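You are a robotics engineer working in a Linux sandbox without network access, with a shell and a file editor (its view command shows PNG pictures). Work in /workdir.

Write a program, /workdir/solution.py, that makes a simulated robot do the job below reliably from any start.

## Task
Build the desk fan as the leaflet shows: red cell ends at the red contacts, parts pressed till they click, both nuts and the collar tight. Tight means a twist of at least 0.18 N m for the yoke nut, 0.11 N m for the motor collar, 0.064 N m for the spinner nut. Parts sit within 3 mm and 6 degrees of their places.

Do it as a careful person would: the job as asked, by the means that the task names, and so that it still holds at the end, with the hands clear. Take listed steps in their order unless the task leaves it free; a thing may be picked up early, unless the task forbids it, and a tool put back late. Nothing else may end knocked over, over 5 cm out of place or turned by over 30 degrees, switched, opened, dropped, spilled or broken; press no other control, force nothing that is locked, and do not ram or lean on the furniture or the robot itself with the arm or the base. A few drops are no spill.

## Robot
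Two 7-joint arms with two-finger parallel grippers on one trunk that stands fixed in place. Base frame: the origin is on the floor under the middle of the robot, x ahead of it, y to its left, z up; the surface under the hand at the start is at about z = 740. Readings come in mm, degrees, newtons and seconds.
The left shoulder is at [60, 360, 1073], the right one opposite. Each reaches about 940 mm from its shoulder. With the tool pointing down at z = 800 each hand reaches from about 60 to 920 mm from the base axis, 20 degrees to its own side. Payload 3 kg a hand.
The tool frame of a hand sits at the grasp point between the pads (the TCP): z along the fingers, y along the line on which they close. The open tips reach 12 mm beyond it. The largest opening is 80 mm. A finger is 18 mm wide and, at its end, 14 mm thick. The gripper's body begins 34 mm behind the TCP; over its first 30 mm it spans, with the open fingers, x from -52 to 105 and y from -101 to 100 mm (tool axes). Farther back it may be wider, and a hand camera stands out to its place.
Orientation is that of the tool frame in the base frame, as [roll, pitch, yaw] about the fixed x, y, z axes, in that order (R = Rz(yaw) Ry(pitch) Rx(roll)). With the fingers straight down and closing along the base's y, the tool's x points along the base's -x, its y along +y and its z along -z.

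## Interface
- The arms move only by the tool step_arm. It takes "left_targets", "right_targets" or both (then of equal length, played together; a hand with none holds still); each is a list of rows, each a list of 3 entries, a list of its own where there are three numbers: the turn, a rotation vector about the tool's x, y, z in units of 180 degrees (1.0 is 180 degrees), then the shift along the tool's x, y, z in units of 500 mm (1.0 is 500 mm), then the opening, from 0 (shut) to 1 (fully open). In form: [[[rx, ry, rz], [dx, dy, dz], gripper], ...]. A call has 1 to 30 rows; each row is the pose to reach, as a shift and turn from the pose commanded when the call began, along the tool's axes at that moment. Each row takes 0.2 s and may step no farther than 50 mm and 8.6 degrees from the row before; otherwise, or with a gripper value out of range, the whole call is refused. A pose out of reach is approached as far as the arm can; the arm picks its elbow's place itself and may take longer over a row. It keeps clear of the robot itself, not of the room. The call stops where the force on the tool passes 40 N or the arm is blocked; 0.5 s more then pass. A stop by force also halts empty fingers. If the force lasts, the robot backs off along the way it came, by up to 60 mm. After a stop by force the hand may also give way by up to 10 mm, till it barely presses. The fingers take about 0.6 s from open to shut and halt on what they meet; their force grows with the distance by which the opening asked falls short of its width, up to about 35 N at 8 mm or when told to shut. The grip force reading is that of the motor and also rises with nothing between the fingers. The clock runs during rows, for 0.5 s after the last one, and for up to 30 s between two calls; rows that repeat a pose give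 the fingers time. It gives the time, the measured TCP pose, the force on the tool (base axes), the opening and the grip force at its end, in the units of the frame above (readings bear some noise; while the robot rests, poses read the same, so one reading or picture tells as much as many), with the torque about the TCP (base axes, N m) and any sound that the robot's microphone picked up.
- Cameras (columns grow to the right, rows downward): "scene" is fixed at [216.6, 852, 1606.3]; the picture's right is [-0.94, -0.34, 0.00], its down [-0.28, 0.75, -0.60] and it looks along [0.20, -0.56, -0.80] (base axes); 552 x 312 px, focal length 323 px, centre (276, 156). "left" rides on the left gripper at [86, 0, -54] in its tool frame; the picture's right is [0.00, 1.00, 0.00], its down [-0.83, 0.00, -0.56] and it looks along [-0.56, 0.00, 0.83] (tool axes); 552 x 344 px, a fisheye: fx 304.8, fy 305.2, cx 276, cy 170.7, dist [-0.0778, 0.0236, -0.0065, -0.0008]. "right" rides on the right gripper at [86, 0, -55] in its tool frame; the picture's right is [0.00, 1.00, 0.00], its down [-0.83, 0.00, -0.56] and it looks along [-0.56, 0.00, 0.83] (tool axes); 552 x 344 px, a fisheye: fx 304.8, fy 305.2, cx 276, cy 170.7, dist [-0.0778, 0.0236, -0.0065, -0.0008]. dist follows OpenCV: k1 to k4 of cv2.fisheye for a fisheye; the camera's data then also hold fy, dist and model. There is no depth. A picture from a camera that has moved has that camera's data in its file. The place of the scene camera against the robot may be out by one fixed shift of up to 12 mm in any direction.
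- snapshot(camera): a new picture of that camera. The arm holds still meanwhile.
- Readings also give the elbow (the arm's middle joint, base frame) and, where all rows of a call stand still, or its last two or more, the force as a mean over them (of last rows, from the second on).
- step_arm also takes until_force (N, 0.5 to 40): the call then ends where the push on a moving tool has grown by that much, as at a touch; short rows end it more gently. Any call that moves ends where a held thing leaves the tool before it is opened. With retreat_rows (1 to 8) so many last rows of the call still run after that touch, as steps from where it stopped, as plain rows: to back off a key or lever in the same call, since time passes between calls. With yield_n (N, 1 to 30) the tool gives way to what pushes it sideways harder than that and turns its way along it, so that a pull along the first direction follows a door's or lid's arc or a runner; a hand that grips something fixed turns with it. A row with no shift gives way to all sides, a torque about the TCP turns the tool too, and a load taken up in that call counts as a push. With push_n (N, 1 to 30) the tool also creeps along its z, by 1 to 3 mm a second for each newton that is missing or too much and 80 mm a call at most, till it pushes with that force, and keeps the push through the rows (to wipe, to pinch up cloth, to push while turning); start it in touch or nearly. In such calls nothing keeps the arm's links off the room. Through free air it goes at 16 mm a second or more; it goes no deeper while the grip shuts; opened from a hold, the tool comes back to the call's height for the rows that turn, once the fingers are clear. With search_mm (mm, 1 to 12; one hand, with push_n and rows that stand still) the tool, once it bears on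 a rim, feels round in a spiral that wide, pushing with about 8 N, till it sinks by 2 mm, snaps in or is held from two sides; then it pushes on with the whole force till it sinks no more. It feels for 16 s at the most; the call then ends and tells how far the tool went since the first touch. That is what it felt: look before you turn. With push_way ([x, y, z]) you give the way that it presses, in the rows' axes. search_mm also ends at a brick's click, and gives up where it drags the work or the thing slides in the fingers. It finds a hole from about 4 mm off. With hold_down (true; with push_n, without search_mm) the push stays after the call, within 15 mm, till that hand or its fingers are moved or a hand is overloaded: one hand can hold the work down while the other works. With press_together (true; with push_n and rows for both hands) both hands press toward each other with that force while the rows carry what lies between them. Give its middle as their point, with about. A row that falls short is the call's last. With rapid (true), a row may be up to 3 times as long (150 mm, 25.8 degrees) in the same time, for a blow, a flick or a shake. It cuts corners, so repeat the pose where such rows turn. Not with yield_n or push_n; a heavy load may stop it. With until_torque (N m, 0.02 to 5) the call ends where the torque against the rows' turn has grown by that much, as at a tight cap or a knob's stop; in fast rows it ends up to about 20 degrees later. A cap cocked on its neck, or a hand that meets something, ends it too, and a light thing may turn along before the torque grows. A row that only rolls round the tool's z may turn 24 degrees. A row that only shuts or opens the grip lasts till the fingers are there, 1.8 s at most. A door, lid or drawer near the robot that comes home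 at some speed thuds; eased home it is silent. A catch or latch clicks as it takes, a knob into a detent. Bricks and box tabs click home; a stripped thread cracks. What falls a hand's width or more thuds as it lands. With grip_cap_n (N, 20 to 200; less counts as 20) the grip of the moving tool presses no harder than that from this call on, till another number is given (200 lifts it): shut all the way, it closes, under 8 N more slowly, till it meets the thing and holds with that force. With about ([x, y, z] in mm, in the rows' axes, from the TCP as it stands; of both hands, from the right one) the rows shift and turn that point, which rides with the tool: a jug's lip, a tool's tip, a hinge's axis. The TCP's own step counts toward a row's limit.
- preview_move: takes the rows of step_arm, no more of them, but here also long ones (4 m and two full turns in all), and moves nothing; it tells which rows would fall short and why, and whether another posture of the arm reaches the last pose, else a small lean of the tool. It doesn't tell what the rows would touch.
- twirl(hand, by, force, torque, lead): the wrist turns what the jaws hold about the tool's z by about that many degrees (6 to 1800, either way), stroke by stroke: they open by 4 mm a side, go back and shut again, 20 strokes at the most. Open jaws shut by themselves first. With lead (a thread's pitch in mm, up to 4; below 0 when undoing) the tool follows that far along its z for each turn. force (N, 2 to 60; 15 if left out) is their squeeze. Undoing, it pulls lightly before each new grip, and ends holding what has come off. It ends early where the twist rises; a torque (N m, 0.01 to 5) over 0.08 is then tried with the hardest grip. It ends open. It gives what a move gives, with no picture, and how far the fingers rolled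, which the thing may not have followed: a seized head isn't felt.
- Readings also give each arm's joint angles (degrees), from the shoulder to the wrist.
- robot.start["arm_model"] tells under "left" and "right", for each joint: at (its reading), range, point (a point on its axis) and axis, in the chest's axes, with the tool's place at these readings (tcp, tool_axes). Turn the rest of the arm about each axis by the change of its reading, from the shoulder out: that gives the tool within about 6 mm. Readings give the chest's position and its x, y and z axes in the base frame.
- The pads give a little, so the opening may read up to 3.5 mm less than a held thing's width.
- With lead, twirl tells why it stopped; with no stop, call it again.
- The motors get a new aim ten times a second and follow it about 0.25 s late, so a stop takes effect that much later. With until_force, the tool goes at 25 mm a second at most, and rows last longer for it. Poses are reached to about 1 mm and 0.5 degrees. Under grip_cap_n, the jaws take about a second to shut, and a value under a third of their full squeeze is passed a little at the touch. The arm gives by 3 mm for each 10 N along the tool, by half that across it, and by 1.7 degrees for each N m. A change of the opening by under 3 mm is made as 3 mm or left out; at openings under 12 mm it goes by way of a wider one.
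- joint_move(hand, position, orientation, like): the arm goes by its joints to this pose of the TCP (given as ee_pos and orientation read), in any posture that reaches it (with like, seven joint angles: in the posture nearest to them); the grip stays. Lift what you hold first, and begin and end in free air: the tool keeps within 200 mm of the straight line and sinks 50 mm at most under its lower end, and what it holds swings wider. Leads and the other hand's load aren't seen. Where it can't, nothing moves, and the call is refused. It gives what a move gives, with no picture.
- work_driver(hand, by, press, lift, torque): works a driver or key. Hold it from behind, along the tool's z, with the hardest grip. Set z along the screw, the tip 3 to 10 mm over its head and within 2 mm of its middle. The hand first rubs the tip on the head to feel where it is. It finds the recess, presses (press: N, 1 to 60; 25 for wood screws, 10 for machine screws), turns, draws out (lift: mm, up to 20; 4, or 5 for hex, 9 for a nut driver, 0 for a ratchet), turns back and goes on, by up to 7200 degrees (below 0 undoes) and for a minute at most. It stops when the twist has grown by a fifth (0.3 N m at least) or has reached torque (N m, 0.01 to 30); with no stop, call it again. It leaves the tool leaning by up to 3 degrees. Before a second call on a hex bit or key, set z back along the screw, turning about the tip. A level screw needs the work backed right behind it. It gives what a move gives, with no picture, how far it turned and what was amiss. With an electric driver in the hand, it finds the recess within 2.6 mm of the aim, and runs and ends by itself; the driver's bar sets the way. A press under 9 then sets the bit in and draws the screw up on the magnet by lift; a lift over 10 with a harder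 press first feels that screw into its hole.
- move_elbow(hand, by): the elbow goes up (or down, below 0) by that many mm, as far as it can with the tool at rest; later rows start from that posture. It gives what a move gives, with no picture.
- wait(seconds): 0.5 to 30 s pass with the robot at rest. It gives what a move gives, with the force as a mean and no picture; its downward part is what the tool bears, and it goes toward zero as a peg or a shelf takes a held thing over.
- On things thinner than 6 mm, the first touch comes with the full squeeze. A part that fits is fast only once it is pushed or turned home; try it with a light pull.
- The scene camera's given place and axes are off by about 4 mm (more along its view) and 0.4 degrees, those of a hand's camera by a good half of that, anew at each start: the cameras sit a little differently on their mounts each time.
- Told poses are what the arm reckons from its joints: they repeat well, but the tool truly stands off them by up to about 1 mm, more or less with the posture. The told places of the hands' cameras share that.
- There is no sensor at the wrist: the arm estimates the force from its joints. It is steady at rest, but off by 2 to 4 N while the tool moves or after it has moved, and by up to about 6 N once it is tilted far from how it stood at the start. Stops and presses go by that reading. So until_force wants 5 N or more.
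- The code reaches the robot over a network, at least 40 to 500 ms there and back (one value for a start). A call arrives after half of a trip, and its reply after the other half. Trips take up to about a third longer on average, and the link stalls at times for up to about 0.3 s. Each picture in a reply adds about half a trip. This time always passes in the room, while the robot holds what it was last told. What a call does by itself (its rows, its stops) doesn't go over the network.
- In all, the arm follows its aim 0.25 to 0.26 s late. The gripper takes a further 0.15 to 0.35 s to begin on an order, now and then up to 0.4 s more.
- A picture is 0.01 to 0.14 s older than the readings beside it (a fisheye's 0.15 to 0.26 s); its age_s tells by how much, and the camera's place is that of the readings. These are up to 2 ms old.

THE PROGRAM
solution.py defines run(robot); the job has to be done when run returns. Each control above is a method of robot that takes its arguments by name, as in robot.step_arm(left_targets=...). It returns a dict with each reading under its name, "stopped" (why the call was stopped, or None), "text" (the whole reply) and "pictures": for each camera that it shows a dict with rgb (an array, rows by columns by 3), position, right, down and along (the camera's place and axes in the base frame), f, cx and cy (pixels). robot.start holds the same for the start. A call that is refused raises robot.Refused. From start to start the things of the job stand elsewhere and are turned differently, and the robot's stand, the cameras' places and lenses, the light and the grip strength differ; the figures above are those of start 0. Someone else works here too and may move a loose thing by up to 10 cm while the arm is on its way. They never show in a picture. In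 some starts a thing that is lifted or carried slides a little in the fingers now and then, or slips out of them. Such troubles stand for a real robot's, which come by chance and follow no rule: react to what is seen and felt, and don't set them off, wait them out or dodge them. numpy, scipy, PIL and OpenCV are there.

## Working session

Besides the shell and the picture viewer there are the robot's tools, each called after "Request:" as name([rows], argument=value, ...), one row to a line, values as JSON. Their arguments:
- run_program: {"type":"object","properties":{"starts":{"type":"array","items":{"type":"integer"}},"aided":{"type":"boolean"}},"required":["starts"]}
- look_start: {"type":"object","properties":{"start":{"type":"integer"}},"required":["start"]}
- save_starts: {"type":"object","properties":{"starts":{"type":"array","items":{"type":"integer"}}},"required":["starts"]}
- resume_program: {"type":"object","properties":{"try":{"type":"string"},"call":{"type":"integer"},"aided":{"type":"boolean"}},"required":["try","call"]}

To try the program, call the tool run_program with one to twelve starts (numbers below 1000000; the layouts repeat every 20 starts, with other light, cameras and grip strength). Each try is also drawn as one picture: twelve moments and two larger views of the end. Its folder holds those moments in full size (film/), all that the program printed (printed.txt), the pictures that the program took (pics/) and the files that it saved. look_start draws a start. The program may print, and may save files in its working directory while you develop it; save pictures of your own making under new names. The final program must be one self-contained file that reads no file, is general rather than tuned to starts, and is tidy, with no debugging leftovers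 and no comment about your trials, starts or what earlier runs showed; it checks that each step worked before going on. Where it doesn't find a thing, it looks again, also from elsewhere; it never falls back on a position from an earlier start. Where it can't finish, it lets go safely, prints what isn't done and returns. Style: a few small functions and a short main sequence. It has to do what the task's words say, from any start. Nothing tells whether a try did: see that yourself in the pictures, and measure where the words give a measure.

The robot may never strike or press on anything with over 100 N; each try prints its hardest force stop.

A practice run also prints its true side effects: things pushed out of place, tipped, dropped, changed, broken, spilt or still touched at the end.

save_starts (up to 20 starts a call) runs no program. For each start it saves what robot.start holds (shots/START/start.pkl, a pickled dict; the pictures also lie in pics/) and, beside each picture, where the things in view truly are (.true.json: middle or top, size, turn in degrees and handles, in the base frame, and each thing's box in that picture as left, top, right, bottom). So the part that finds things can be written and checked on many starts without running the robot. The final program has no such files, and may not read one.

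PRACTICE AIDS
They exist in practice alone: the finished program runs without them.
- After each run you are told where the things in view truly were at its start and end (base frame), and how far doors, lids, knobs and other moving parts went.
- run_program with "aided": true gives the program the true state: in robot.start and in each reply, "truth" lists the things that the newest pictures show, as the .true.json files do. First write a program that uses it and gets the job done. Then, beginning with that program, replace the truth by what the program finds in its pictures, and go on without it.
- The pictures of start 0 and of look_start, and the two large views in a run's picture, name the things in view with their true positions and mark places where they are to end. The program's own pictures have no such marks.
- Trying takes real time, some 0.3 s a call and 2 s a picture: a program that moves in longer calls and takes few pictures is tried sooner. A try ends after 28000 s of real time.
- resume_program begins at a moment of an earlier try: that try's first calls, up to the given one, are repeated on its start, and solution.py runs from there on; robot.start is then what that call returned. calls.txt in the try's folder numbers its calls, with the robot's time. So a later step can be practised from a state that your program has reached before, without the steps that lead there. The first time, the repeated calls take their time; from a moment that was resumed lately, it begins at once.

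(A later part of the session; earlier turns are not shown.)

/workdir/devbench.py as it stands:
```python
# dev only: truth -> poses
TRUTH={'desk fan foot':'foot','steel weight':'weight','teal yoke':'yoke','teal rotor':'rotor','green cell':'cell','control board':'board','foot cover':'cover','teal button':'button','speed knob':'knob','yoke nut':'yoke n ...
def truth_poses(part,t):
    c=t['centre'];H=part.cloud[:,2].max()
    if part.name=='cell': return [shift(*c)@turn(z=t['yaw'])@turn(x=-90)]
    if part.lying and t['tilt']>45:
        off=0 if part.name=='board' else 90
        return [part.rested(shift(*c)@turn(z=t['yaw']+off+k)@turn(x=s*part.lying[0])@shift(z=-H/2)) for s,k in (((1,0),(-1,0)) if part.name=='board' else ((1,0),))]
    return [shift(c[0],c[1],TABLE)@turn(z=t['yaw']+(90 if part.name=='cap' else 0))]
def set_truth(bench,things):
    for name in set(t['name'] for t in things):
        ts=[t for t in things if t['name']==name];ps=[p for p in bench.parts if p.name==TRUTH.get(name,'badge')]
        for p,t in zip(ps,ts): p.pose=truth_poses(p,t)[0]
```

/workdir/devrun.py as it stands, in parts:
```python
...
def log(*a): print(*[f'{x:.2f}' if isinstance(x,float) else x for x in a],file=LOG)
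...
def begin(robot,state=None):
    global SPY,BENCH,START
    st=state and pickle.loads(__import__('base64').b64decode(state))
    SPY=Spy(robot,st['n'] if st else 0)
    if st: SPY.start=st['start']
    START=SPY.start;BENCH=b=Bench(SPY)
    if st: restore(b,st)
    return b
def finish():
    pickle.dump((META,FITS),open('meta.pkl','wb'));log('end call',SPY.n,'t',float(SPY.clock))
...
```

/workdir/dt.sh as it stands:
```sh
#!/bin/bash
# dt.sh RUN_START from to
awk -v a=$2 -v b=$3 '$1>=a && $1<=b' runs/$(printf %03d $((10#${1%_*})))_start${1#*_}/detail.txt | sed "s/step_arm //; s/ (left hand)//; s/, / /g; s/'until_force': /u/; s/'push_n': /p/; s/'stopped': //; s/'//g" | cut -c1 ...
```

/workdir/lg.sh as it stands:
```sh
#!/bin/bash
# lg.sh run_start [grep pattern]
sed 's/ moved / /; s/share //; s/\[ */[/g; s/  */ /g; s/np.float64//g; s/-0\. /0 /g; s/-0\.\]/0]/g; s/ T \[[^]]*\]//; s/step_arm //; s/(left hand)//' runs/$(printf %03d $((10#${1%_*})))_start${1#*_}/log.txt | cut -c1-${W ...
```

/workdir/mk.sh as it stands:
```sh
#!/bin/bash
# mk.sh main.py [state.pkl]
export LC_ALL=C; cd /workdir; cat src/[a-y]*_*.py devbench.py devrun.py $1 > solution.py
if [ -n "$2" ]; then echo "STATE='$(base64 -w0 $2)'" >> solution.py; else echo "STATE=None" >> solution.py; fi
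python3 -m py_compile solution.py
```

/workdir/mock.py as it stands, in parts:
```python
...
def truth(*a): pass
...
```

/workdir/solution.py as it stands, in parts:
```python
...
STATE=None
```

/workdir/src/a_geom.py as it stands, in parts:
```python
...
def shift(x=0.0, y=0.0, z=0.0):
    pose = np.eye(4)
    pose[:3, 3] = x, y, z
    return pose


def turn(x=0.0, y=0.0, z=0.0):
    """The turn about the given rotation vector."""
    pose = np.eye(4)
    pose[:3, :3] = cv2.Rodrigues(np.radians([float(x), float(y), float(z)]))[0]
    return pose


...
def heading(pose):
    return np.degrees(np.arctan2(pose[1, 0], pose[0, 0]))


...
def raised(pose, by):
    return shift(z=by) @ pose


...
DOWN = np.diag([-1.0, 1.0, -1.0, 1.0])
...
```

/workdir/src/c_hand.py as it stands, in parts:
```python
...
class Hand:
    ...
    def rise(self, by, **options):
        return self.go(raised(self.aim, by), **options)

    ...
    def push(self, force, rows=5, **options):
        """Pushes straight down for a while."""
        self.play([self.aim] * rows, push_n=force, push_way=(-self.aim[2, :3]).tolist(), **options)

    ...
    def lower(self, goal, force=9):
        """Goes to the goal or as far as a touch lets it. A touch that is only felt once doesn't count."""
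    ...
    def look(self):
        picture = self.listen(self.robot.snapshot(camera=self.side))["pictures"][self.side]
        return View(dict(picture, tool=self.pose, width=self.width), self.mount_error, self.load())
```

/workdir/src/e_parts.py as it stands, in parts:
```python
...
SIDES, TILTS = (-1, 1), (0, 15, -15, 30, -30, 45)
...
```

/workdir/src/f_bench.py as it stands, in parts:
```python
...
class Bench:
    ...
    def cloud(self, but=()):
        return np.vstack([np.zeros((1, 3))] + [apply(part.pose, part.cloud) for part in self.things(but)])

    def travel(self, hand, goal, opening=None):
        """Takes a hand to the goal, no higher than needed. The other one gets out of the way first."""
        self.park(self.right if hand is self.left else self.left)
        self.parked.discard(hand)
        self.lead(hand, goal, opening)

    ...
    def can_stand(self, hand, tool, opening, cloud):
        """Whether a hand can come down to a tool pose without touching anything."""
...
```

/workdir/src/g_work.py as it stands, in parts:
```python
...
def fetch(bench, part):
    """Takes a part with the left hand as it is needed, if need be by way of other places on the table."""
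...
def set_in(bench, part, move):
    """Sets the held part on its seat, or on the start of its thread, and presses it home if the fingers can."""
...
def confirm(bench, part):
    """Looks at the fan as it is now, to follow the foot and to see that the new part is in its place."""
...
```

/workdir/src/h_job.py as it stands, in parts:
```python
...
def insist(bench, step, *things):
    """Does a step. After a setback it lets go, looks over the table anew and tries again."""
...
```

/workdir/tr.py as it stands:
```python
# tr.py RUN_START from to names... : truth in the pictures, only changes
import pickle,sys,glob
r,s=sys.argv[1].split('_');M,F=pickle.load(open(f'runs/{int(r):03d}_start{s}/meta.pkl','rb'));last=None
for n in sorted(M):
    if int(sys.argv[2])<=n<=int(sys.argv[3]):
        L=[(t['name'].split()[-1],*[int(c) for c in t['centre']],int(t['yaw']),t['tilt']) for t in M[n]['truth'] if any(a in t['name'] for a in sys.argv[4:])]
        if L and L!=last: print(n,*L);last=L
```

View /workdir/v/a.png

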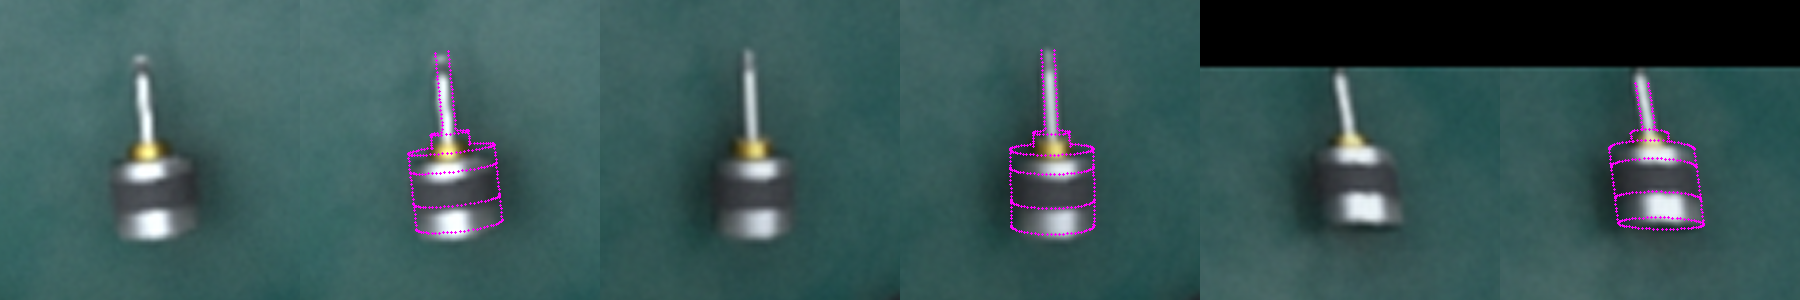

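```bash
cd /workdir; grep -l -E "left the tool|thud" runs/*/detail.txt; grep -E "left the tool|thud" runs/*/detail.txt | sed 's/runs.//; s/detail.txt//; s/ T \[[^]]*\]//' | cut -c1-260; ./dt.sh 32_50 226 246
```

```text
runs/032_start46/detail.txt
runs/032_start50/detail.txt
runs/032_start53/detail.txt
032_start46/:123 342.4 step_arm l 1 {'until_force': 9} [274.3, -137.1, 766.6] [-179.8, 32.1, -89.0] F [1.9, -1.0, 0.3] w 41.6 37.1 {'stopped': 'row 1 (left hand): the held thing left the tool'}
032_start50/:242 479.8 step_arm l 18  [295.8, 515.9, 889.9] [179.7, -14.6, -154.6] F [-0.2, -0.8, 1.1] w 0.0 31.4 {'stopped': 'row 4 (left hand): the held thing left the tool'}
032_start53/:1139 2185.9 step_arm l 17  [750.4, -116.7, 975.2] [180.0, 29.9, 105.2] F [0.5, 0.5, -0.4] w 0.0 31.8 {'stopped': 'row 5 (left hand): the held thing left the tool', 'heard': 'thud'}
226 453.8 l 8  [459.7 178.1 873.7] [-180.0 -10.1 115.5] F [0.0 0.1 2.8] T [-0.09 -0.08 -0.11] w 79.7 0.0 
228 457.8 l 15  [459.4 176.3 873.8] [180.0 -9.9 -144.5] F [-2.3 0.4 2.8] T [0.13 -0.15 0.17] w 79.7 0.0 
230 462.0 l 14  [312.2 521.6 812.0] [179.9 -25.0 176.5] F [-0.6 1.2 -0.5] T [0.17 0.0 0.31] w 79.7 0.0 
232 466.1 l 15  [278.2 554.1 811.8] [180.0 -24.9 -83.7] F [0.8 -1.2 1.3] T [0.45 0.24 0.02] w 79.7 0.2 
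234 470.4 l 12  [281.6 522.7 820.7] [-179.8 -14.9 -150.2] F [0.5 0.4 1.2] T [0.09 0.24 0.01] w 46.7 0.0 
236 473.4 l 2 {u9} [281.0 523.0 773.5] [-179.8 -14.9 -150.1] F [-1.8 1.0 1.1] T [0.03 -0.04 0.21] w 46.7 0.1 
237 474.4 l 1 {u9} [280.3 523.4 764.6] [179.9 -15.2 -150.1] F [-2.1 0.4 0.6] T [0.02 -0.07 0.18] w 46.7 0.1 
239 476.3 l 1  [280.1 523.3 764.5] [179.9 -15.2 -150.1] F [-2.2 0.4 1.0] T [0.03 -0.08 0.17] w 35.8 43.4 
241 478.2 l 1  [281.6 523.4 794.4] [179.9 -15.2 -150.0] F [-1.4 0.8 1.1] T [0.14 -0.14 0.18] w 35.8 43.5 
242 479.8 l 18  [295.8 515.9 889.9] [179.7 -14.6 -154.6] F [-0.2 -0.8 1.1] T [0.17 0.01 0.09] w 0.0 31.4 {row 4: the held thing left the tool}
243 481.5 l 1  [294.5 516.3 890.0] [179.8 -14.6 -154.6] F [-1.2 -0.2 2.3] T [0.18 -0.15 0.12] w 0.0 30.8 
244 482.8 l 1  [294.5 516.3 890.1] [179.8 -14.6 -154.6] F [-1.1 -0.4 2.2] T [0.19 -0.13 0.12] w 14.1 0.0 
245 483.8 l 1  [294.4 516.2 929.8] [179.8 -14.5 -154.6] F [-0.1 -1.8 0.6] T [0.36 0.13 0.05] w 14.1 0.1 
246 486.7 l 11  [288.7 687.5 1100.4] [-180.0 -0.1 -125.2] F [-1.2 0.5 2.1] T [0.12 -0.12 0.01] w 14.1 0.1 
```

```bash
cd /workdir; ./dt.sh 32_53 1130 1140; python3 tr.py 32_53 1120 1200 "hub cap"; python3 tr.py 32_50 230 300 weight; sed -n '238,244p' runs/032_start50/calls.txt | cut -c1-300; ls runs/032_start50/; cat runs/032_start50/printed.txt | head -20
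```

```text
1130 2175.1 l 30  [751.8 -113.5 1097.3] [180.0 29.7 104.9] F [0.0 0.2 -0.4] T [0.16 0.07 0.15] w 35.1 0.1 
1131 2177.6 l 9  [751.0 -114.2 811.6] [-179.9 29.9 105.1] F [1.7 0.7 -0.5] T [-0.08 0.37 -0.03] w 35.1 0.0 
1133 2180.5 l 2 {u9} [750.6 -116.4 763.9] [-179.9 29.8 105.0] F [0.0 0.5 0.3] T [0.03 -0.02 0.15] w 35.1 0.1 
1134 2181.3 l 1 {u9} [751.4 -117.0 759.1] [-179.8 29.8 105.1] F [1.4 -1.2 0.7] T [0.19 0.18 0.11] w 35.1 0.0 
1136 2182.9 l 1  [751.2 -116.9 760.5] [-179.9 29.9 105.1] F [1.6 -0.3 0.3] T [0.09 0.21 0.05] w 24.3 41.6 
1138 2184.1 l 1  [750.6 -116.9 790.0] [-179.9 29.9 105.1] F [-0.3 0.3 1.4] T [0.1 -0.01 0.0] w 24.3 42.3 
1139 2185.9 l 17  [750.4 -116.7 975.2] [180.0 29.9 105.2] F [0.5 0.5 -0.4] T [0.05 0.13 0.08] w 0.0 31.8 {row 5: the held thing left the tool heard: thud}
1140 2186.8 l 1  [750.3 -117.0 975.5] [-180.0 30.0 105.1] F [-0.3 0.8 0.1] T [0.04 0.03 0.1] w 0.0 32.0 
1120 ('cap', 751, -115, 746, -113, 0)
1137 ('cap', 752, -114, 746, -113, 0)
1154 ('cap', 757, -115, 746, -99, 0)
1186 ('cap', 757, -115, 746, -98, 0)
1191 ('cap', 595, 266, 918, -166, 0)
231 ('weight', 281, 523, 750, -80, 0)
240 ('weight', 281, 524, 750, -79, 0)
248 ('weight', 332, 276, 758, 66, 90)
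238 474.6 s snapshot
239 476.3 s step_arm
240 476.5 s snapshot
241 478.2 s step_arm
242 479.8 s step_arm
243 481.5 s step_arm
244 482.8 s step_arm
calls.txt
detail.txt
film
film.png
log.txt
meta.pkl
p0003.png
p0005.png
p0007.png
p0009.png
p0011.png
p0013.png
p0016.png
p0018.png
p0020.png
p0022.png
p0024.png
p0026.png
p0031.png
p0033.png
p0035.png
p0037.png
p0041.png
p0043.png
p0045.png
p0049.png
p0054.png
p0056.png
p0058.png
p0060.png
p0062.png
p0064.png
p0067.png
p0069.png
p0071.png
p0073.png
p0075.png
p0077.png
p0079.png
p0081.png
p0083.png
p0085.png
p0088.png
p0090.png
p0099.png
p0101.png
p0103.png
p0105.png
p0108.png
p0110.png
p0113.png
p0115.png
p0127.png
p0129.png
p0131.png
p0133.png
p0135.png
p0138.png
p0140.png
p0149.png
p0151.png
p0153.png
p0156.png
p0158.png
p0161.png
p0163.png
p0177.png
p0179.png
p0181.png
p0183.png
p0185.png
p0188.png
p0190.png
p0199.png
p0201.png
p0203.png
p0206.png
p0208.png
p0211.png
p0213.png
p0227.png
p0229.png
p0231.png
p0233.png
p0235.png
p0238.png
p0240.png
p0248.png
p0250.png
p0252.png
p0254.png
p0256.png
p0258.png
p0261.png
p0263.png
p0265.png
p0267.png
p0269.png
p0271.png
p0277.png
p0279.png
p0281.png
p0283.png
p0285.png
p0287.png
p0290.png
p0292.png
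p0294.png
p0296.png
p0298.png
p0300.png
p0302.png
p0304.png
p0311.png
p0313.png
p0315.png
p0317.png
p0319.png
p0321.png
p0324.png
p0326.png
p0328.png
p0330.png
p0332.png
p0334.png
p0337.png
p0339.png
p0346.png
p0348.png
p0350.png
p0352.png
p0354.png
p0356.png
p0359.png
p0361.png
p0363.png
p0365.png
p0367.png
p0369.png
p0371.png
p0373.png
p0380.png
p0382.png
p0384.png
p0386.png
p0388.png
p0390.png
p0393.png
p0395.png
p0397.png
p0399.png
p0401.png
p0403.png
p0406.png
p0408.png
p0415.png
p0417.png
p0419.png
p0421.png
p0423.png
p0425.png
p0428.png
p0430.png
p0432.png
p0434.png
p0436.png
p0438.png
p0441.png
p0443.png
pics
printed.txt
solution.py
state129.pkl
state179.pkl
state229.pkl
state271.pkl
state300.pkl
state334.pkl
state369.pkl
state403.pkl
state438.pkl
state77.pkl
Setback: the weight slipped out of the fingers
Setback: there is no room to look
Setback: the weight is not where it should be
Setback: the weight is not where it should be
Setback: the weight is not where it should be
Setback: the weight is not where it should be
Setback: the weight is not where it should be
```

```bash
cd /workdir; cat > t9.py <<'E'
def run(robot):
    b=begin(robot,STATE);hand=b.left
    try:
        drum=[p for p in b.parts if p.name=='drum'][0]
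        for s in SIDES:
            spot=drum.pose@shift(69*s,0,69+12);cloud=b.cloud([drum])
            tools=[shift(*spot[:3,3])@turn(z=heading(drum.pose)+yaw)@DOWN for yaw in (0,90,180,270)]
            tool=min((t for t in tools if b.can_stand(hand,t,0,cloud)),key=hand.chain.strain)
            b.travel(hand,raised(tool,15),0);hand.clicks=0
            hand.lower(raised(tool,-3),7);log('touch',hand.pose[2,3]-tool[2,3],hand.force,hand.clicks)
            for f in (6,10,14,20,26):
                hand.push(f);log(f,hand.pose[2,3]-tool[2,3],hand.force,hand.clicks)
            hand.rise(50,rest=2);hand.look();truth('drum','foot','yoke')
        confirm(b,drum)
        for part in b.parts[1:]:
            if part not in b.foot.riders and part.name in('cap','motor'): insist(b,mount,part)
    except Exception: log(traceback.format_exc())
    finish()
E
./mk.sh t9.py runs/032_start53/state643.pkl
```

```text
(no output)
```

Request:
resume_program(try="032_start53", call=643, aided=true)

```text
start 53: the program ran to its end; ended at 1596 s after 212 calls; force stops 0; side effects: none; picture: runs/033_start53/film.png
truly, at the start (base frame, mm): desk fan foot middle [594.0, 274.0, 769.0], turned -99.0 degrees; steel weight middle [577.0, 727.0, 750.0], turned 133.0 degrees; teal yoke middle [558.0, 639.0, 789.0], turned 9.0 degrees; teal rotor middle [428.0, 85.0, 752.0], turned -90.0 degrees; green cell middle [359.0, 294.0, 754.0], turned -95.0 degrees; green cell middle [355.0, 251.0, 754.0], turned -95.0 degrees; control board middle [335.0, 152.0, 746.0], turned -76.0 degrees; foot cover middle [390.0, 507.0, 755.0], turned -94.0 degrees; teal button middle [485.0, 244.0, 745.0], turned -95.0 degrees; speed knob middle [397.0, -95.0, 746.0],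 turned 14.0 degrees; yoke nut middle [478.0, -89.0, 749.0], turned -147.0 degrees; fan drum middle [590.0, 479.0, 774.0], turned -98.0 degrees; pivot cap middle [421.0, -23.0, 747.0], turned 94.0 degrees; pivot cap middle [406.0, -188.0, 747.0], turned 86.0 degrees; fan motor middle [675.0, -86.0, 756.0], turned 21.0 degrees; motor collar middle [562.0, -109.0, 750.0], turned 87.0 degrees
truly, at the end (base frame, mm): teal yoke middle [588.0, 267.0, 819.0], turned -140.0 degrees; teal rotor middle [428.0, 85.0, 752.0], turned -90.0 degrees; foot cover middle [588.0, 267.0, 767.0], turned -140.0 degrees; teal button middle [575.0, 314.0, 776.0], turned -130.0 degrees; speed knob middle [546.0, 289.0, 777.0], turned 24.0 degrees; yoke nut middle [588.0, 267.0, 791.0], turned -178.0 degrees; fan drum middle [588.0, 267.0, 840.0], turned -140.0 degrees; pivot cap middle [525.0, 214.0, 868.0], turned -140.0 degrees; pivot cap middle [651.0, 320.0, 866.0], turned 40.0 degrees; fan motor middle [588.0, 267.0, 842.0], turned -113.0 degrees; motor collar middle [562.0, -109.0, 750.0], turned 87.0 degrees; spinner nut middle [340.0, -26.0, 746.0], turned -83.0 degrees; fan guard middle [601.0, 55.0, 752.0], turned -125.0 degrees; hub cap middle [751.0, -115.0, 746.0], turned -113.0 degrees; leaflet middle [855.0, 195.0, 873.0], turned -95.0 degrees; cell cradle middle [357.0, 274.0, 744.0], turned -95.0 degrees
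Setback: the cap is not where it should be
```

```bash
cd /workdir; W=170 ./lg.sh 33_53 | grep -v -E "fit (pick|inspect)"
```

```text
touch 1.78 [0. 0.5 3.7] 0
6 1.58 [-0.8 0.3 5.5] 0
10 0.68 [-4.8 -0.9 9.6] 0
14 0.58 [-4.3 1.1 14.6] 0
20 0.58 [-9.2 0.5 22.5] 0
26 0.48 [-7.7 2. 24.4] 0
 truth [('foot', [588.0, 268.0, 769.0], -140.0, 0), ('yoke', [588.0, 267.0, 819.0], -139.0, 0), ('drum', [588.0, 267.0, 841.0], -139.0, 0)]
touch 1.77 [1.9 -0.4 2.9] 0
6 1.47 [1.1 -0.5 5.9] 0
10 0.77 [-1. 0.4 10.8] 0
14 0.77 [-1.6 0.4 14.7] 0
20 0.67 [-1.2 -0.1 20. ] 0
 # 661 {'heard': 'pop'}
26 0.57 [-1.5 0.5 25.3] 0
 truth [('foot', [589.0, 268.0, 769.0], -140.0, 0), ('yoke', [589.0, 267.0, 819.0], -139.0, 0), ('drum', [588.0, 267.0, 841.0], -139.0, 0)]
 fit follow_foot 665 foot 10 0.83 [0.2 -0.6 0.2] [0. 0 0.1] z-0.3 err [-0.7 -2.5 0.7] y0.4
 fit confirm 665 drum 0.91 [-0.1 -0.1 0 ] [0 0 0.] err [0.4 -1.5 -0.6] y-0.7
 seat drum [0. 0.1 36.2] [0. 0.1 0.2] 0.00
== state before cap call 667 t 1249.30
!! Setback: the cap is not where it should be
== state before cap call 703 t 1311.30
 pick cap left tilt -15 51 [442.1 -59.7]
 width 30.60
 pick cap left tilt 0 0 home
 width 30.70
 fit line_up 741 cap 0.75 [0 0 0.1] [0 0 0.] err [-0.5 -1.2 -1.1] y0.2 tilt1
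 fit line_up 739 foot 10 0.69 [0.8 -0.6 0.1] [0. 0. 0.1] z-0.1 err [-0.5 -2.9 0.5] y0.2
 # 744 {'stopped': 'row 1 : touch', 'heard': 'snap'}
 gap cap 0.89 [0.3 0.4] [2.1 0.6 1.3] 1
 # 747 {'heard': 'snap'}
 fit follow_foot 750 foot 11 0.80 [0. 0.1 0.1] [0. 0 0.3] z-0.2 err [0.5 -2.8 0.6] y0.6
 fit confirm 750 cap 0.75 [0 0.1 0.4] [0. 0. -0.6] err [0 -1.9 -1.3] y-0.2
 seat cap [-81.9 0.1 85.9] [0.1 -0.1 0.4] -0.60
== state before cap call 752 t 1421.40
 pick cap left tilt -30 48 [369.5 -136.3]
 width 30.60
 pick cap left tilt 0 0 home
 width 30.70
 fit line_up 791 cap 0.56 [0 0. 0.4] [0. 0. 0.] err [0. -0.7 -0.8] y0.6
 fit line_up 789 foot 11 0.69 [0.3 0.4 0.1] [0 0 0] z-0.3 err [0.8 -2.3 0.7] y0.6
 # 796 {'heard': 'snap'}
 gap cap -0.99 [-0.1 0.2] [-0.5 2.2 11.5] 1
 fit follow_foot 801 foot 12 0.80 [-0.5 0.2 -0.1] [0. 0. -0.1] z-0.2 err [-0.7 -2.2 0.6] y1.4
 fit confirm 801 cap 0.74 [0.3 0.1 -0.5] [0. 0 -0.5] err [0. -1.1 -0.3] y-0.2
 seat cap [82.3 -0.2 85. ] [-0.2 -0.3 -0.5] -0.50
== state before motor call 803 t 1507.20
 pick motor left tilt -15 51 [445.5 -53.7]
 width 30.90
 pick motor left tilt 0 0 home
 width 30.70
 fit line_up 841 motor 0.53 [0 -0.2 -1.1] [0. -0.1 0. ] err [0.2 -1.8 -0.7]
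 fit line_up 839 foot 12 0.64 [-0.3 -0.3 0. ] [0. 0. 0] z-0.2 err [-1. -2.5 0.6] y1.4
 # 848 {'heard': 'snap, snap'}
 gap motor -0.17 [0.5 -0.1] [-4.5 1.5 16.4] 2
 fit follow_foot 853 foot 13 0.61 [0.2 0.2 -0.8] [0. 0. -0.3] z+0.6 err [0.1 -1.3 -0.2] y1.1
 fit confirm 853 motor 0.46 [0.4 0.8 0.3] [0 0 0] err [0.4 -0.5 -0.7]
 seat motor [-0.8 -0.4 3.8] [-0.8 -0.4 0.3] -15.00
end call 855 t 1595.20
```

```bash
cd /workdir; for r in 032_start53 032_start46 033_start53; do echo $r; grep heard runs/$r/detail.txt | sed -E "s/step_arm l //; s/ \(left hand\)//; s/\] \[[^]]*\] F/] F/; s/ T \[[^]]*\]//; s/'//g; s/stopped: row [0-9]* : //" | cut -c1-150; done; python3 tr.py 33_53 640 900 "pivot cap" drum motor cover | cut -c1-250; ./dt.sh 33_53 742 749
```

```text
032_start53
122 277.3 5 {push_n: 12} [551.3, 279.6, 767.7] F [-4.2, 0.5, 11.0] w 49.0 42.2 {heard: snap}
154 326.1 1 {until_force: 7} [604.0, 307.5, 776.9] F [0.1, 0.5, -0.2] w 0.0 32.6 {stopped: row 1: touch, heard: snap}
189 378.1 1 {until_force: 7} [592.6, 236.9, 777.0] F [-0.7, 0.2, 1.3] w 0.0 33.0 {stopped: row 1: touch, heard: snap}
246 469.6 5 {push_n: 24} [594.4, 272.2, 782.7] F [-8.0, 0.1, 24.0] w 27.0 42.3 {heard: snap}
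273 506.5 1 {until_force: 7} [552.9, 298.4, 784.2] F [1.4, 0.3, 0.1] w 11.7 42.1 {stopped: row 1: touch, heard: snap}
301 547.8 1 {until_force: 7} [545.8, 261.8, 786.0] F [0.9, 0.2, -2.0] w 19.8 42.2 {stopped: row 1: touch, heard: snap}
720 1375.3 1 {until_force: 7} [650.6, 319.6, 872.6] F [2.1, 1.2, -1.0] w 30.7 42.7 {stopped: row 1: touch, heard: snap}
770 1458.7 1 {until_force: 7} [525.5, 215.6, 873.2] F [-0.9, 1.0, 0.0] w 30.7 41.5 {stopped: row 1: touch, heard: snap}
819 1544.8 1 {until_force: 7} [588.6, 267.3, 844.0] F [0.8, -0.1, 0.4] w 30.9 41.6 {stopped: row 1: touch, heard: snap}
889 1687.3 6 {push_n: 6} [585.7, 267.0, 845.6] F [0.4, 0.1, 6.5] w 50.6 42.2 {heard: snap}
1113 2133.6 5 {push_n: 24} [593.3, 263.5, 898.0] F [-5.3, -0.5, 23.7] w 40.6 41.6 {heard: snap}
1139 2185.9 17  [750.4, -116.7, 975.2] F [0.5, 0.5, -0.4] w 0.0 31.8 {stopped: row 5: the held thing left the tool, heard: thud}
1201 2314.9 1 {until_force: 7} [593.7, 262.0, 911.7] F [0.8, 1.5, 1.7] w 0.0 29.9 {stopped: row 1: touch, heard: snap}
032_start46
155 406.2 5 {push_n: 18} [510.3, 143.0, 771.1] F [-5.3, 1.4, 17.5] w 48.6 35.6 {heard: snap}
189 465.3 1 {until_force: 7} [471.8, 187.2, 777.8] F [2.1, -0.4, 0.0] w 0.0 27.9 {stopped: row 1: touch, heard: snap}
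222 523.8 5 {push_n: 12} [541.7, 192.8, 776.4] F [-3.0, 0.6, 10.6] w 0.0 29.1 {heard: snap}
313 721.3 5 {push_n: 24} [507.2, 187.1, 785.0] F [-5.9, 1.0, 22.3] w 26.9 37.3 {heard: snap}
340 770.6 1 {until_force: 7} [492.2, 141.2, 784.4] F [1.3, -3.1, -1.1] w 11.9 37.1 {stopped: row 1: touch, heard: snap}
372 838.4 5 {push_n: 18} [528.8, 153.0, 787.5] F [-1.2, 2.7, 17.6] w 19.6 36.9 {heard: snap}
941 2133.2 1 {until_force: 7} [427.6, 211.1, 871.1] F [3.1, -1.5, -1.3] w 30.8 36.9 {stopped: row 1: touch, heard: snap}
1159 2693.4 5 {push_n: 12} [593.9, 189.4, 872.9] F [5.6, -3.0, 10.8] w 30.8 36.8 {heard: snap}
033_start53
661 1241.9 5 {push_n: 26} [643.5, 311.4, 887.3] F [-1.5, 0.5, 25.3] w 0.0 32.5 {heard: pop}
744 1409.3 1 {until_force: 7} [526.1, 212.8, 873.2] F [2.0, 0.5, 0.2] w 30.7 42.1 {stopped: row 1: touch, heard: snap}
747 1412.8 1  [526.1, 212.7, 873.2] F [1.6, -0.5, -0.4] w 37.7 0.1 {heard: snap}
796 1496.1 5 {push_n: 12} [651.4, 318.9, 871.8] F [-0.5, 2.2, 11.5] w 30.7 42.1 {heard: snap}
848 1585.8 5 {push_n: 18} [588.4, 265.7, 842.3] F [-4.5, 1.5, 16.4] w 30.7 41.9 {heard: snap, snap}
653 ('cover', 588, 268, 767, -140, 0) ('drum', 588, 267, 841, -139, 0) ('cap', 421, -23, 747, 94, 90) ('cap', 406, -188, 747, 86, 90) ('motor', 675, -86, 756, 21, 90) ('collar', 562, -109, 750, 87, 0)
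716 ('cover', 588, 268, 767, -140, 0) ('drum', 588, 267, 841, -139, 0) ('cap', 421, -23, 747, 59, 90) ('cap', 406, -188, 747, 86, 90) ('motor', 675, -86, 756, 21, 90) ('collar', 562, -109, 750, 87, 0)
725 ('cover', 588, 268, 767, -140, 0) ('drum', 588, 267, 841, -139, 0) ('cap', 443, -59, 751, -86, 0) ('cap', 406, -188, 747, 86, 90) ('motor', 675, -86, 756, 21, 90) ('collar', 562, -109, 750, 87, 0)
739 ('cover', 588, 268, 767, -140, 0) ('drum', 588, 267, 841, -139, 0) ('cap', 524, 214, 946, -140, 1) ('cap', 406, -188, 747, 86, 90) ('motor', 675, -86, 756, 21, 90) ('collar', 562, -109, 750, 87, 0)
741 ('cover', 588, 268, 767, -140, 0) ('drum', 588, 267, 841, -139, 0) ('cap', 525, 214, 897, -140, 1) ('cap', 406, -188, 747, 86, 90) ('motor', 675, -86, 756, 21, 90) ('collar', 562, -109, 750, 87, 0)
750 ('cover', 588, 268, 767, -140, 0) ('drum', 588, 267, 841, -139, 0) ('cap', 526, 214, 868, -140, 0) ('cap', 406, -188, 747, 86, 90) ('motor', 675, -86, 756, 21, 90) ('collar', 562, -109, 750, 87, 0)
766 ('cover', 588, 268, 767, -140, 0) ('drum', 588, 267, 841, -139, 0) ('cap', 526, 214, 868, -140, 0) ('cap', 406, -188, 747, 116, 90) ('motor', 675, -86, 756, 21, 90) ('collar', 562, -109, 750, 87, 0)
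775 ('cover', 588, 268, 767, -140, 0) ('drum', 588, 267, 841, -139, 0) ('cap', 526, 214, 868, -140, 0) ('cap', 371, -132, 751, -101, 0) ('motor', 675, -86, 756, 21, 90) ('collar', 562, -109, 750, 87, 0)
789 ('cover', 588, 268, 767, -140, 0) ('drum', 588, 267, 841, -139, 0) ('cap', 526, 214, 868, -140, 0) ('cap', 650, 320, 946, 40, 0) ('motor', 675, -86, 756, 21, 90) ('collar', 562, -109, 750, 87, 0)
791 ('cover', 588, 268, 767, -140, 0) ('drum', 588, 267, 841, -139, 0) ('cap', 526, 214, 868, -140, 0) ('cap', 650, 319, 896, 40, 0) ('motor', 675, -86, 756, 21, 90) ('collar', 562, -109, 750, 87, 0)
801 ('cover', 589, 268, 767, -140, 0) ('drum', 588, 267, 841, -140, 0) ('cap', 526, 214, 868, -140, 0) ('cap', 651, 320, 866, 40, 0) ('motor', 675, -86, 756, 21, 90) ('collar', 562, -109, 750, 87, 0)
816 ('cover', 589, 268, 767, -140, 0) ('drum', 588, 267, 841, -140, 0) ('cap', 526, 214, 868, -140, 0) ('cap', 651, 320, 866, 40, 0) ('motor', 675, -86, 756, 110, 90) ('collar', 562, -109, 750, 87, 0)
825 ('cover', 589, 268, 767, -140, 0) ('drum', 588, 267, 841, -140, 0) ('cap', 526, 214, 868, -140, 0) ('cap', 651, 320, 866, 40, 0) ('motor', 442, -58, 772, -129, 0) ('collar', 562, -109, 750, 87, 0)
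836 ('cover', 589, 268, 767, -140, 0) ('drum', 588, 267, 841, -140, 0) ('cap', 526, 214, 868, -140, 0) ('cap', 651, 320, 866, 40, 0) ('motor', 441, -58, 772, -129, 0) ('collar', 562, -109, 750, 87, 0)
839 ('cover', 589, 268, 767, -140, 0) ('drum', 588, 267, 841, -140, 0) ('cap', 526, 214, 868, -140, 0) ('cap', 651, 320, 866, 40, 0) ('motor', 588, 267, 927, -112, 0) ('collar', 562, -109, 750, 87, 0)
841 ('cover', 589, 268, 767, -140, 0) ('drum', 588, 267, 841, -140, 0) ('cap', 526, 214, 868, -140, 0) ('cap', 651, 320, 866, 40, 0) ('motor', 588, 267, 877, -112, 0) ('collar', 562, -109, 750, 87, 0)
853 ('cover', 588, 267, 767, -140, 0) ('drum', 588, 267, 840, -140, 0) ('cap', 525, 214, 868, -140, 0) ('cap', 651, 320, 866, 40, 0) ('motor', 588, 267, 842, -113, 0) ('collar', 562, -109, 750, 87, 0)
742 1406.6 l 1 {u9} [525.4 212.0 895.5] [-179.7 -0.2 39.9] F [0.4 -1.7 0.9] T [0.11 0.13 0.19] w 30.7 41.8 
743 1407.6 l 1 {u9} [526.3 213.2 887.9] [179.8 -0.1 39.4] F [0.7 0.2 0.6] T [-0.2 0.16 0.15] w 30.7 42.0 
744 1409.3 l 1 {u7} [526.1 212.8 873.2] [179.8 -0.1 39.5] F [2.0 0.5 0.2] T [-0.08 0.28 0.24] w 30.7 42.1 {row 1: touch heard: snap}
745 1410.4 l 1 {u7} [526.1 212.7 873.2] [180.0 -0.3 39.8] F [2.1 0.6 1.3] T [-0.1 0.31 0.15] w 30.7 41.8 {row 1: touch}
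746 1411.3 l 1  [526.1 212.7 873.2] [180.0 -0.3 39.8] F [2.4 0.3 0.7] T [-0.09 0.29 0.16] w 30.7 42.0 
747 1412.8 l 1  [526.1 212.7 873.2] [180.0 -0.3 39.8] F [1.6 -0.5 -0.4] T [-0.09 0.29 0.15] w 37.7 0.1 {heard: snap}
748 1413.7 l 1  [525.7 212.8 912.5] [179.9 -0.3 39.8] F [1.3 0.3 -0.5] T [-0.01 0.37 0.15] w 37.7 0.0 
749 1417.4 l 15  [587.3 265.9 952.0] [-179.9 -10.1 129.5] F [2.1 1.0 1.9] T [-0.3 0.37 0.02] w 80.0 0.1 
```

```bash
cd /workdir; cat > t9.py <<'E'
def press(hand):
    for force in (10,15,20): hand.push(force);log('   push',force,hand.pose[2,3],hand.force,hand.clicks)
def run(robot):
    b=begin(robot,STATE);hand=b.left
    try:
        drum=[p for p in b.parts if p.name=='drum'][0]
        spot=drum.pose@shift(0,0,69-34.5)
        tools=[shift(*spot[:3,3])@turn(z=heading(drum.pose)+yaw)@DOWN for yaw in (90,270)]
        tool=min(tools,key=hand.chain.strain)
        b.travel(hand,raised(tool,65),60);hand.clicks=0
        hand.lower(raised(tool,8),7);hand.push(5);hand.push(5);log('touch',hand.pose[2,3]-tool[2,3],hand.force,hand.torque*100,hand.clicks)
        for f in (8,12,16,20,26):
            hand.push(f);log(f,hand.pose[2,3]-tool[2,3],hand.force,hand.torque*100,hand.clicks)
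        hand.rise(70,rest=2);hand.look();truth('drum','foot','yoke')
        confirm(b,drum)
        for part in b.parts[1:]:
            if part not in b.foot.riders and part.name in('cap','motor'): insist(b,mount,part);truth('cap','motor','drum')
    except Exception: log(traceback.format_exc())
    finish()
E
./mk.sh t9.py runs/032_start53/state643.pkl
```

```text
(no output)
```

Request:
resume_program(try="032_start53", call=643, aided=true)

```text
start 53: the program ran to its end; ended at 1594 s after 208 calls; force stops 0; side effects: none; picture: runs/034_start53/film.png
truly, at the start (base frame, mm): desk fan foot middle [594.0, 274.0, 769.0], turned -99.0 degrees; steel weight middle [577.0, 727.0, 750.0], turned 133.0 degrees; teal yoke middle [558.0, 639.0, 789.0], turned 9.0 degrees; teal rotor middle [428.0, 85.0, 752.0], turned -90.0 degrees; green cell middle [359.0, 294.0, 754.0], turned -95.0 degrees; green cell middle [355.0, 251.0, 754.0], turned -95.0 degrees; control board middle [335.0, 152.0, 746.0], turned -76.0 degrees; foot cover middle [390.0, 507.0, 755.0], turned -94.0 degrees; teal button middle [485.0, 244.0, 745.0], turned -95.0 degrees; speed knob middle [397.0, -95.0, 746.0], turned 14.0 degrees; yoke nut middle [478.0, -89.0, 749.0], turned -147.0 degrees; fan drum middle [590.0, 479.0, 774.0], turned -98.0 degrees; pivot cap middle [421.0, -23.0, 747.0], turned 94.0 degrees; pivot cap middle [406.0, -188.0, 747.0], turned 86.0 degrees; fan motor middle [675.0, -86.0, 756.0], turned 21.0 degrees; motor collar middle [562.0, -109.0, 750.0], turned 87.0 degrees
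truly, at the end (base frame, mm): teal yoke middle [590.0, 269.0, 819.0], turned -141.0 degrees; teal rotor middle [428.0, 85.0, 752.0], turned -90.0 degrees; foot cover middle [590.0, 269.0, 767.0], turned -142.0 degrees; teal button middle [578.0, 316.0, 776.0], turned -131.0 degrees; speed knob middle [548.0, 292.0, 777.0], turned 22.0 degrees; yoke nut middle [590.0, 269.0, 791.0], turned -180.0 degrees; fan drum middle [590.0, 269.0, 840.0], turned -141.0 degrees; pivot cap middle [654.0, 320.0, 866.0], turned 38.0 degrees; pivot cap middle [526.0, 217.0, 866.0], turned -142.0 degrees; fan motor middle [590.0, 269.0, 842.0], turned -61.0 degrees; motor collar middle [562.0, -109.0, 750.0], turned 87.0 degrees; spinner nut middle [340.0, -26.0, 746.0], turned -83.0 degrees; fan guard middle [601.0, 55.0, 752.0], turned -125.0 degrees; hub cap middle [751.0, -115.0, 746.0], turned -113.0 degrees; leaflet middle [855.0, 195.0, 873.0], turned -95.0 degrees; cell cradle middle [357.0, 274.0, 744.0], turned -95.0 degrees
Setback: the cap is not where it should be
```

```bash
cd /workdir; W=200 ./lg.sh 34_53 | grep -v -E "fit |pick|width"
```

```text
touch 1.78 [0.5 0.9 4.7] [-16. 30. 6.] 0
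8 1.78 [-1.4 1.2 7.9] [-17. 30. 9.] 0
12 1.68 [-1.7 0.2 12. ] [-19. 33. 7.] 0
16 1.58 [-1.4 1.3 16.4] [-19. 36. 8.] 0
20 1.48 [-2.7 1.7 20.6] [-20. 40. 10.] 0
 # 652 {'heard': 'snap'}
26 0.78 [-8.6 2.5 27. ] [-22. 44. 5.] 1
 truth [('drum', [588.0, 267.0, 840.0], -139.0, 0), ('yoke', [588.0, 267.0, 819.0], -139.0, 0), ('foot', [588.0, 268.0, 769.0], -140.0, 0)]
 seat drum [0 0. 36.] [0 0. 0.] -0.10
== state before cap call 658 t 1237.80
!! Setback: the cap is not where it should be
== state before cap call 694 t 1300.50
 # 737 {'heard': 'snap'}
 push 10 872.60 [1.2 1.9 8.7] 1
 push 15 872.50 [-0.4 2.4 14.5] 1
 push 20 872.40 [-1.4 4.3 19.8] 1
 gap cap -0.83 [1.6 0.9] [-1.4 4.3 19.8] 1
 seat cap [-82. 0 85.4] [0 0. -0.1] -0.60
 truth [('cap', [654.0, 320.0, 866.0], 38.0, 0), ('cap', [406.0, -188.0, 747.0], 86.0, 90), ('drum', [590.0, 269.0, 840.0], -142.0, 0), ('motor', [675.0, -86.0, 756.0], 21.0, 90)]
== state before cap call 746 t 1418.20
 # 788 {'stopped': 'row 1 : touch', 'heard': 'snap'}
 push 10 872.30 [-7.2 2. 10.9] 1
 push 15 872.20 [-8.3 2.3 13.7] 1
 push 20 872.20 [-10.4 3. 20.5] 1
 gap cap 0.16 [0.1 -0.7] [-10.4 3. 20.5] 1
 seat cap [82. 0 85.8] [0 0. 0.3] -0.10
 truth [('cap', [654.0, 320.0, 866.0], 38.0, 0), ('cap', [526.0, 217.0, 866.0], -142.0, 0), ('drum', [590.0, 269.0, 840.0], -141.0, 0), ('motor', [675.0, -86.0, 756.0], 21.0, 90)]
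== state before motor call 799 t 1505.30
 push 10 843.40 [-1.9 0.8 9.3] 0
 push 15 843.40 [-3.8 1.4 14. ] 0
 # 844 {'heard': 'snap'}
 push 20 842.60 [-6.1 0.6 16.3] 1
 gap motor 0.24 [-0.1 0.4] [-6.1 0.6 16.3] 1
 seat motor [0.9 -0.4 3. ] [0.9 -0.4 -0.5] 30.00
 truth [('cap', [654.0, 320.0, 866.0], 38.0, 0), ('cap', [526.0, 217.0, 866.0], -142.0, 0), ('drum', [590.0, 269.0, 840.0], -141.0, 0), ('motor', [590.0, 269.0, 842.0], -61.0, 0)]
end call 851 t 1594.00
```

```bash
cd /workdir; cat > t9.py <<'E'
def probe(b,part,spot,opening,yaws):
    hand=b.left
    tools=[shift(*spot[:3,3])@turn(z=heading(part.pose)+yaw)@DOWN for yaw in yaws]
    tool=min(tools,key=hand.chain.strain)
    b.travel(hand,raised(tool,95),opening);hand.clicks=0
    hand.lower(raised(tool,7),7);hand.push(5);hand.push(5);log('touch',part.name,hand.pose[2,3]-tool[2,3],hand.force,hand.torque*100,hand.clicks)
    for f in (10,16,22,26,30):
        hand.push(f);log(f,hand.pose[2,3]-tool[2,3],hand.force,hand.torque*100,hand.clicks)
    hand.rise(90,rest=2);hand.look();truth(part.name,'foot','cover')
    confirm(b,part)
def press(hand):
    for force in (10,15,20,25,30):
        hand.push(force);log('   push',force,hand.pose[2,3],hand.force,hand.clicks)
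        if hand.clicks: break
def run(robot):
    b=begin(robot,STATE);hand=b.left
    try:
        for part in b.parts[4:9]:
            if part.name=='weight': part.clicks=True;set_in(b,part,fetch(b,part));confirm(b,part)
            else: insist(b,mount,part)
            truth(part.name)
        probe(b,part,part.pose@shift(0,0,11.2+12),50,(90,270))
    except Exception: log(traceback.format_exc())
    finish()
E
./mk.sh t9.py runs/032_start53/state194.pkl
```

```text
(no output)
```

Request:
resume_program(try="032_start53", call=194, aided=true)

```text
start 53: the program ran to its end; ended at 1108 s after 353 calls; force stops 1, the hardest at 40 N; side effects: none; picture: runs/035_start53/film.png
truly, at the start (base frame, mm): desk fan foot middle [594.0, 274.0, 769.0], turned -99.0 degrees; steel weight middle [577.0, 727.0, 750.0], turned 133.0 degrees; teal yoke middle [558.0, 639.0, 789.0], turned 9.0 degrees; teal rotor middle [428.0, 85.0, 752.0], turned -90.0 degrees; green cell middle [359.0, 294.0, 754.0], turned -95.0 degrees; green cell middle [355.0, 251.0, 754.0], turned -95.0 degrees; control board middle [335.0, 152.0, 746.0], turned -76.0 degrees; foot cover middle [390.0, 507.0, 755.0], turned -94.0 degrees; teal button middle [485.0, 244.0, 745.0], turned -95.0 degrees; speed knob middle [397.0, -95.0, 746.0], turned 14.0 degrees; yoke nut middle [478.0, -89.0, 749.0], turned -147.0 degrees; fan drum middle [590.0, 479.0, 774.0], turned -98.0 degrees; pivot cap middle [421.0, -23.0, 747.0], turned 94.0 degrees; pivot cap middle [406.0, -188.0, 747.0], turned 86.0 degrees; fan motor middle [675.0, -86.0, 756.0], turned 21.0 degrees; motor collar middle [562.0, -109.0, 750.0], turned 87.0 degrees
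truly, at the end (base frame, mm): desk fan foot middle [596.0, 274.0, 769.0], turned -98.0 degrees; teal yoke middle [612.0, 287.0, 828.0], turned -99.0 degrees; teal rotor middle [428.0, 85.0, 752.0], turned -90.0 degrees; foot cover middle [596.0, 274.0, 767.0], turned -98.0 degrees; teal button middle [555.0, 299.0, 776.0], turned -88.0 degrees; speed knob middle [551.0, 262.0, 777.0], turned 66.0 degrees; yoke nut middle [478.0, -89.0, 749.0], turned -147.0 degrees; fan drum middle [590.0, 479.0, 774.0], turned -98.0 degrees; pivot cap middle [421.0, -23.0, 747.0], turned 94.0 degrees; pivot cap middle [406.0, -188.0, 747.0], turned 86.0 degrees; fan motor middle [675.0, -86.0, 756.0], turned 21.0 degrees; motor collar middle [562.0, -109.0, 750.0], turned 87.0 degrees; spinner nut middle [340.0, -26.0, 746.0], turned -83.0 degrees; fan guard middle [601.0, 55.0, 752.0], turned -125.0 degrees; hub cap middle [751.0, -115.0, 746.0], turned -113.0 degrees; leaflet middle [855.0, 195.0, 873.0], turned -95.0 degrees
Setback: the foot is not where it should be
Setback: the foot is not where it should be
Setback: the foot is not where it should be
Setback: the foot is not where it should be
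Setback: the foot is not where it should be
Setback: the foot is not where it should be
Setback: the foot is not where it should be
```

```bash
cd /workdir; W=200 ./lg.sh 35_53 | grep -v -E "fit |pick|width"
```

```text
 push 10 769.60 [-2.2 1.7 8.9] 0
 push 15 769.60 [-3.8 2.3 13.7] 0
 push 20 769.60 [-5.7 2.7 18.3] 0
 push 25 769.50 [-7.4 3.3 23.3] 0
 push 30 767.80 [-6.8 2.2 27.5] 0
 gap weight -1.20 [0.8 0.1] [-6.8 2.2 27.5] 0
 seat weight [0.3 0.5 4.1] [0.3 0.5 -0.5] 45.00
 truth [('weight', [596.0, 273.0, 756.0], 78.0, 0)]
== state before cover call 226 t 437.30
 # 236 {'stopped': 'row 1 : the force on the tool passed its limit at 40 N (the readings are from after the stop)'}
 push 10 783.80 [-2.4 2.4 10.8] 0
 push 15 784.00 [-2.4 1.1 14.7] 0
 push 20 783.90 [-4.2 1.5 19.1] 0
 # 253 {'heard': 'snap'}
 push 25 783.00 [-11.3 3. 25.3] 1
 gap cover 0.45 [0.4 0.1] [-11.3 3. 25.3] 1
 seat cover [0. 0 11.9] [0. 0 0] -0.00
 truth [('cover', [596.0, 274.0, 767.0], -99.0, 0)]
== state before button call 260 t 488.30
 # 279 {'stopped': 'row 1 : touch', 'heard': 'snap'}
 push 10 784.70 [-3.4 1.9 8.2] 1
 gap button 0.18 [-0.1 0.2] [-3.4 1.9 8.2] 1
 seat button [-19.1 0 21.3] [-0.1 0 -0.4] -75.00
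 truth [('button', [555.0, 299.0, 776.0], -88.0, 0)]
== state before knob call 288 t 525.60
 # 308 {'stopped': 'row 1 : touch', 'heard': 'snap'}
 push 10 784.30 [-4.8 3.4 11.1] 1
 gap knob -0.85 [-0.1 0.2] [-4.8 3.4 11.1] 1
 seat knob [19.3 0 20.9] [0.3 0 -0.4] -30.00
 truth [('knob', [550.0, 261.0, 777.0], 66.0, 0)]
== state before yoke call 317 t 568.10
 # 342 {'stopped': 'row 5 : it sank and bears again, or is held from two sides', 'the left tool went since the first touch': [2.2, -2.9, -6.0]}
 gap yoke -2.22 [2.5 -4.5] [1. 0.2 1.1] 0
!! Setback: the foot is not where it should be
== state before yoke call 378 t 664.80
!! Setback: the foot is not where it should be
== state before yoke call 411 t 745.50
!! Setback: the foot is not where it should be
== state before yoke call 444 t 826.90
!! Setback: the foot is not where it should be
== state before yoke call 477 t 907.40
!! Setback: the foot is not where it should be
== state before yoke call 510 t 987.90
!! Setback: the foot is not where it should be
== state before yoke call 543 t 1069.50
!! Setback: the foot is not where it should be
Traceback (most recent call last):
 File "solution.py", line 1486, in run
 else: insist(b,mount,part)
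 ~~~~~~^^^^^^^^^^^^^^
 File "solution.py", line 1340, in insist
 raise Trouble("too many setbacks")
<run_path>.Trouble: too many setbacks
end call 547 t 1107.50
```

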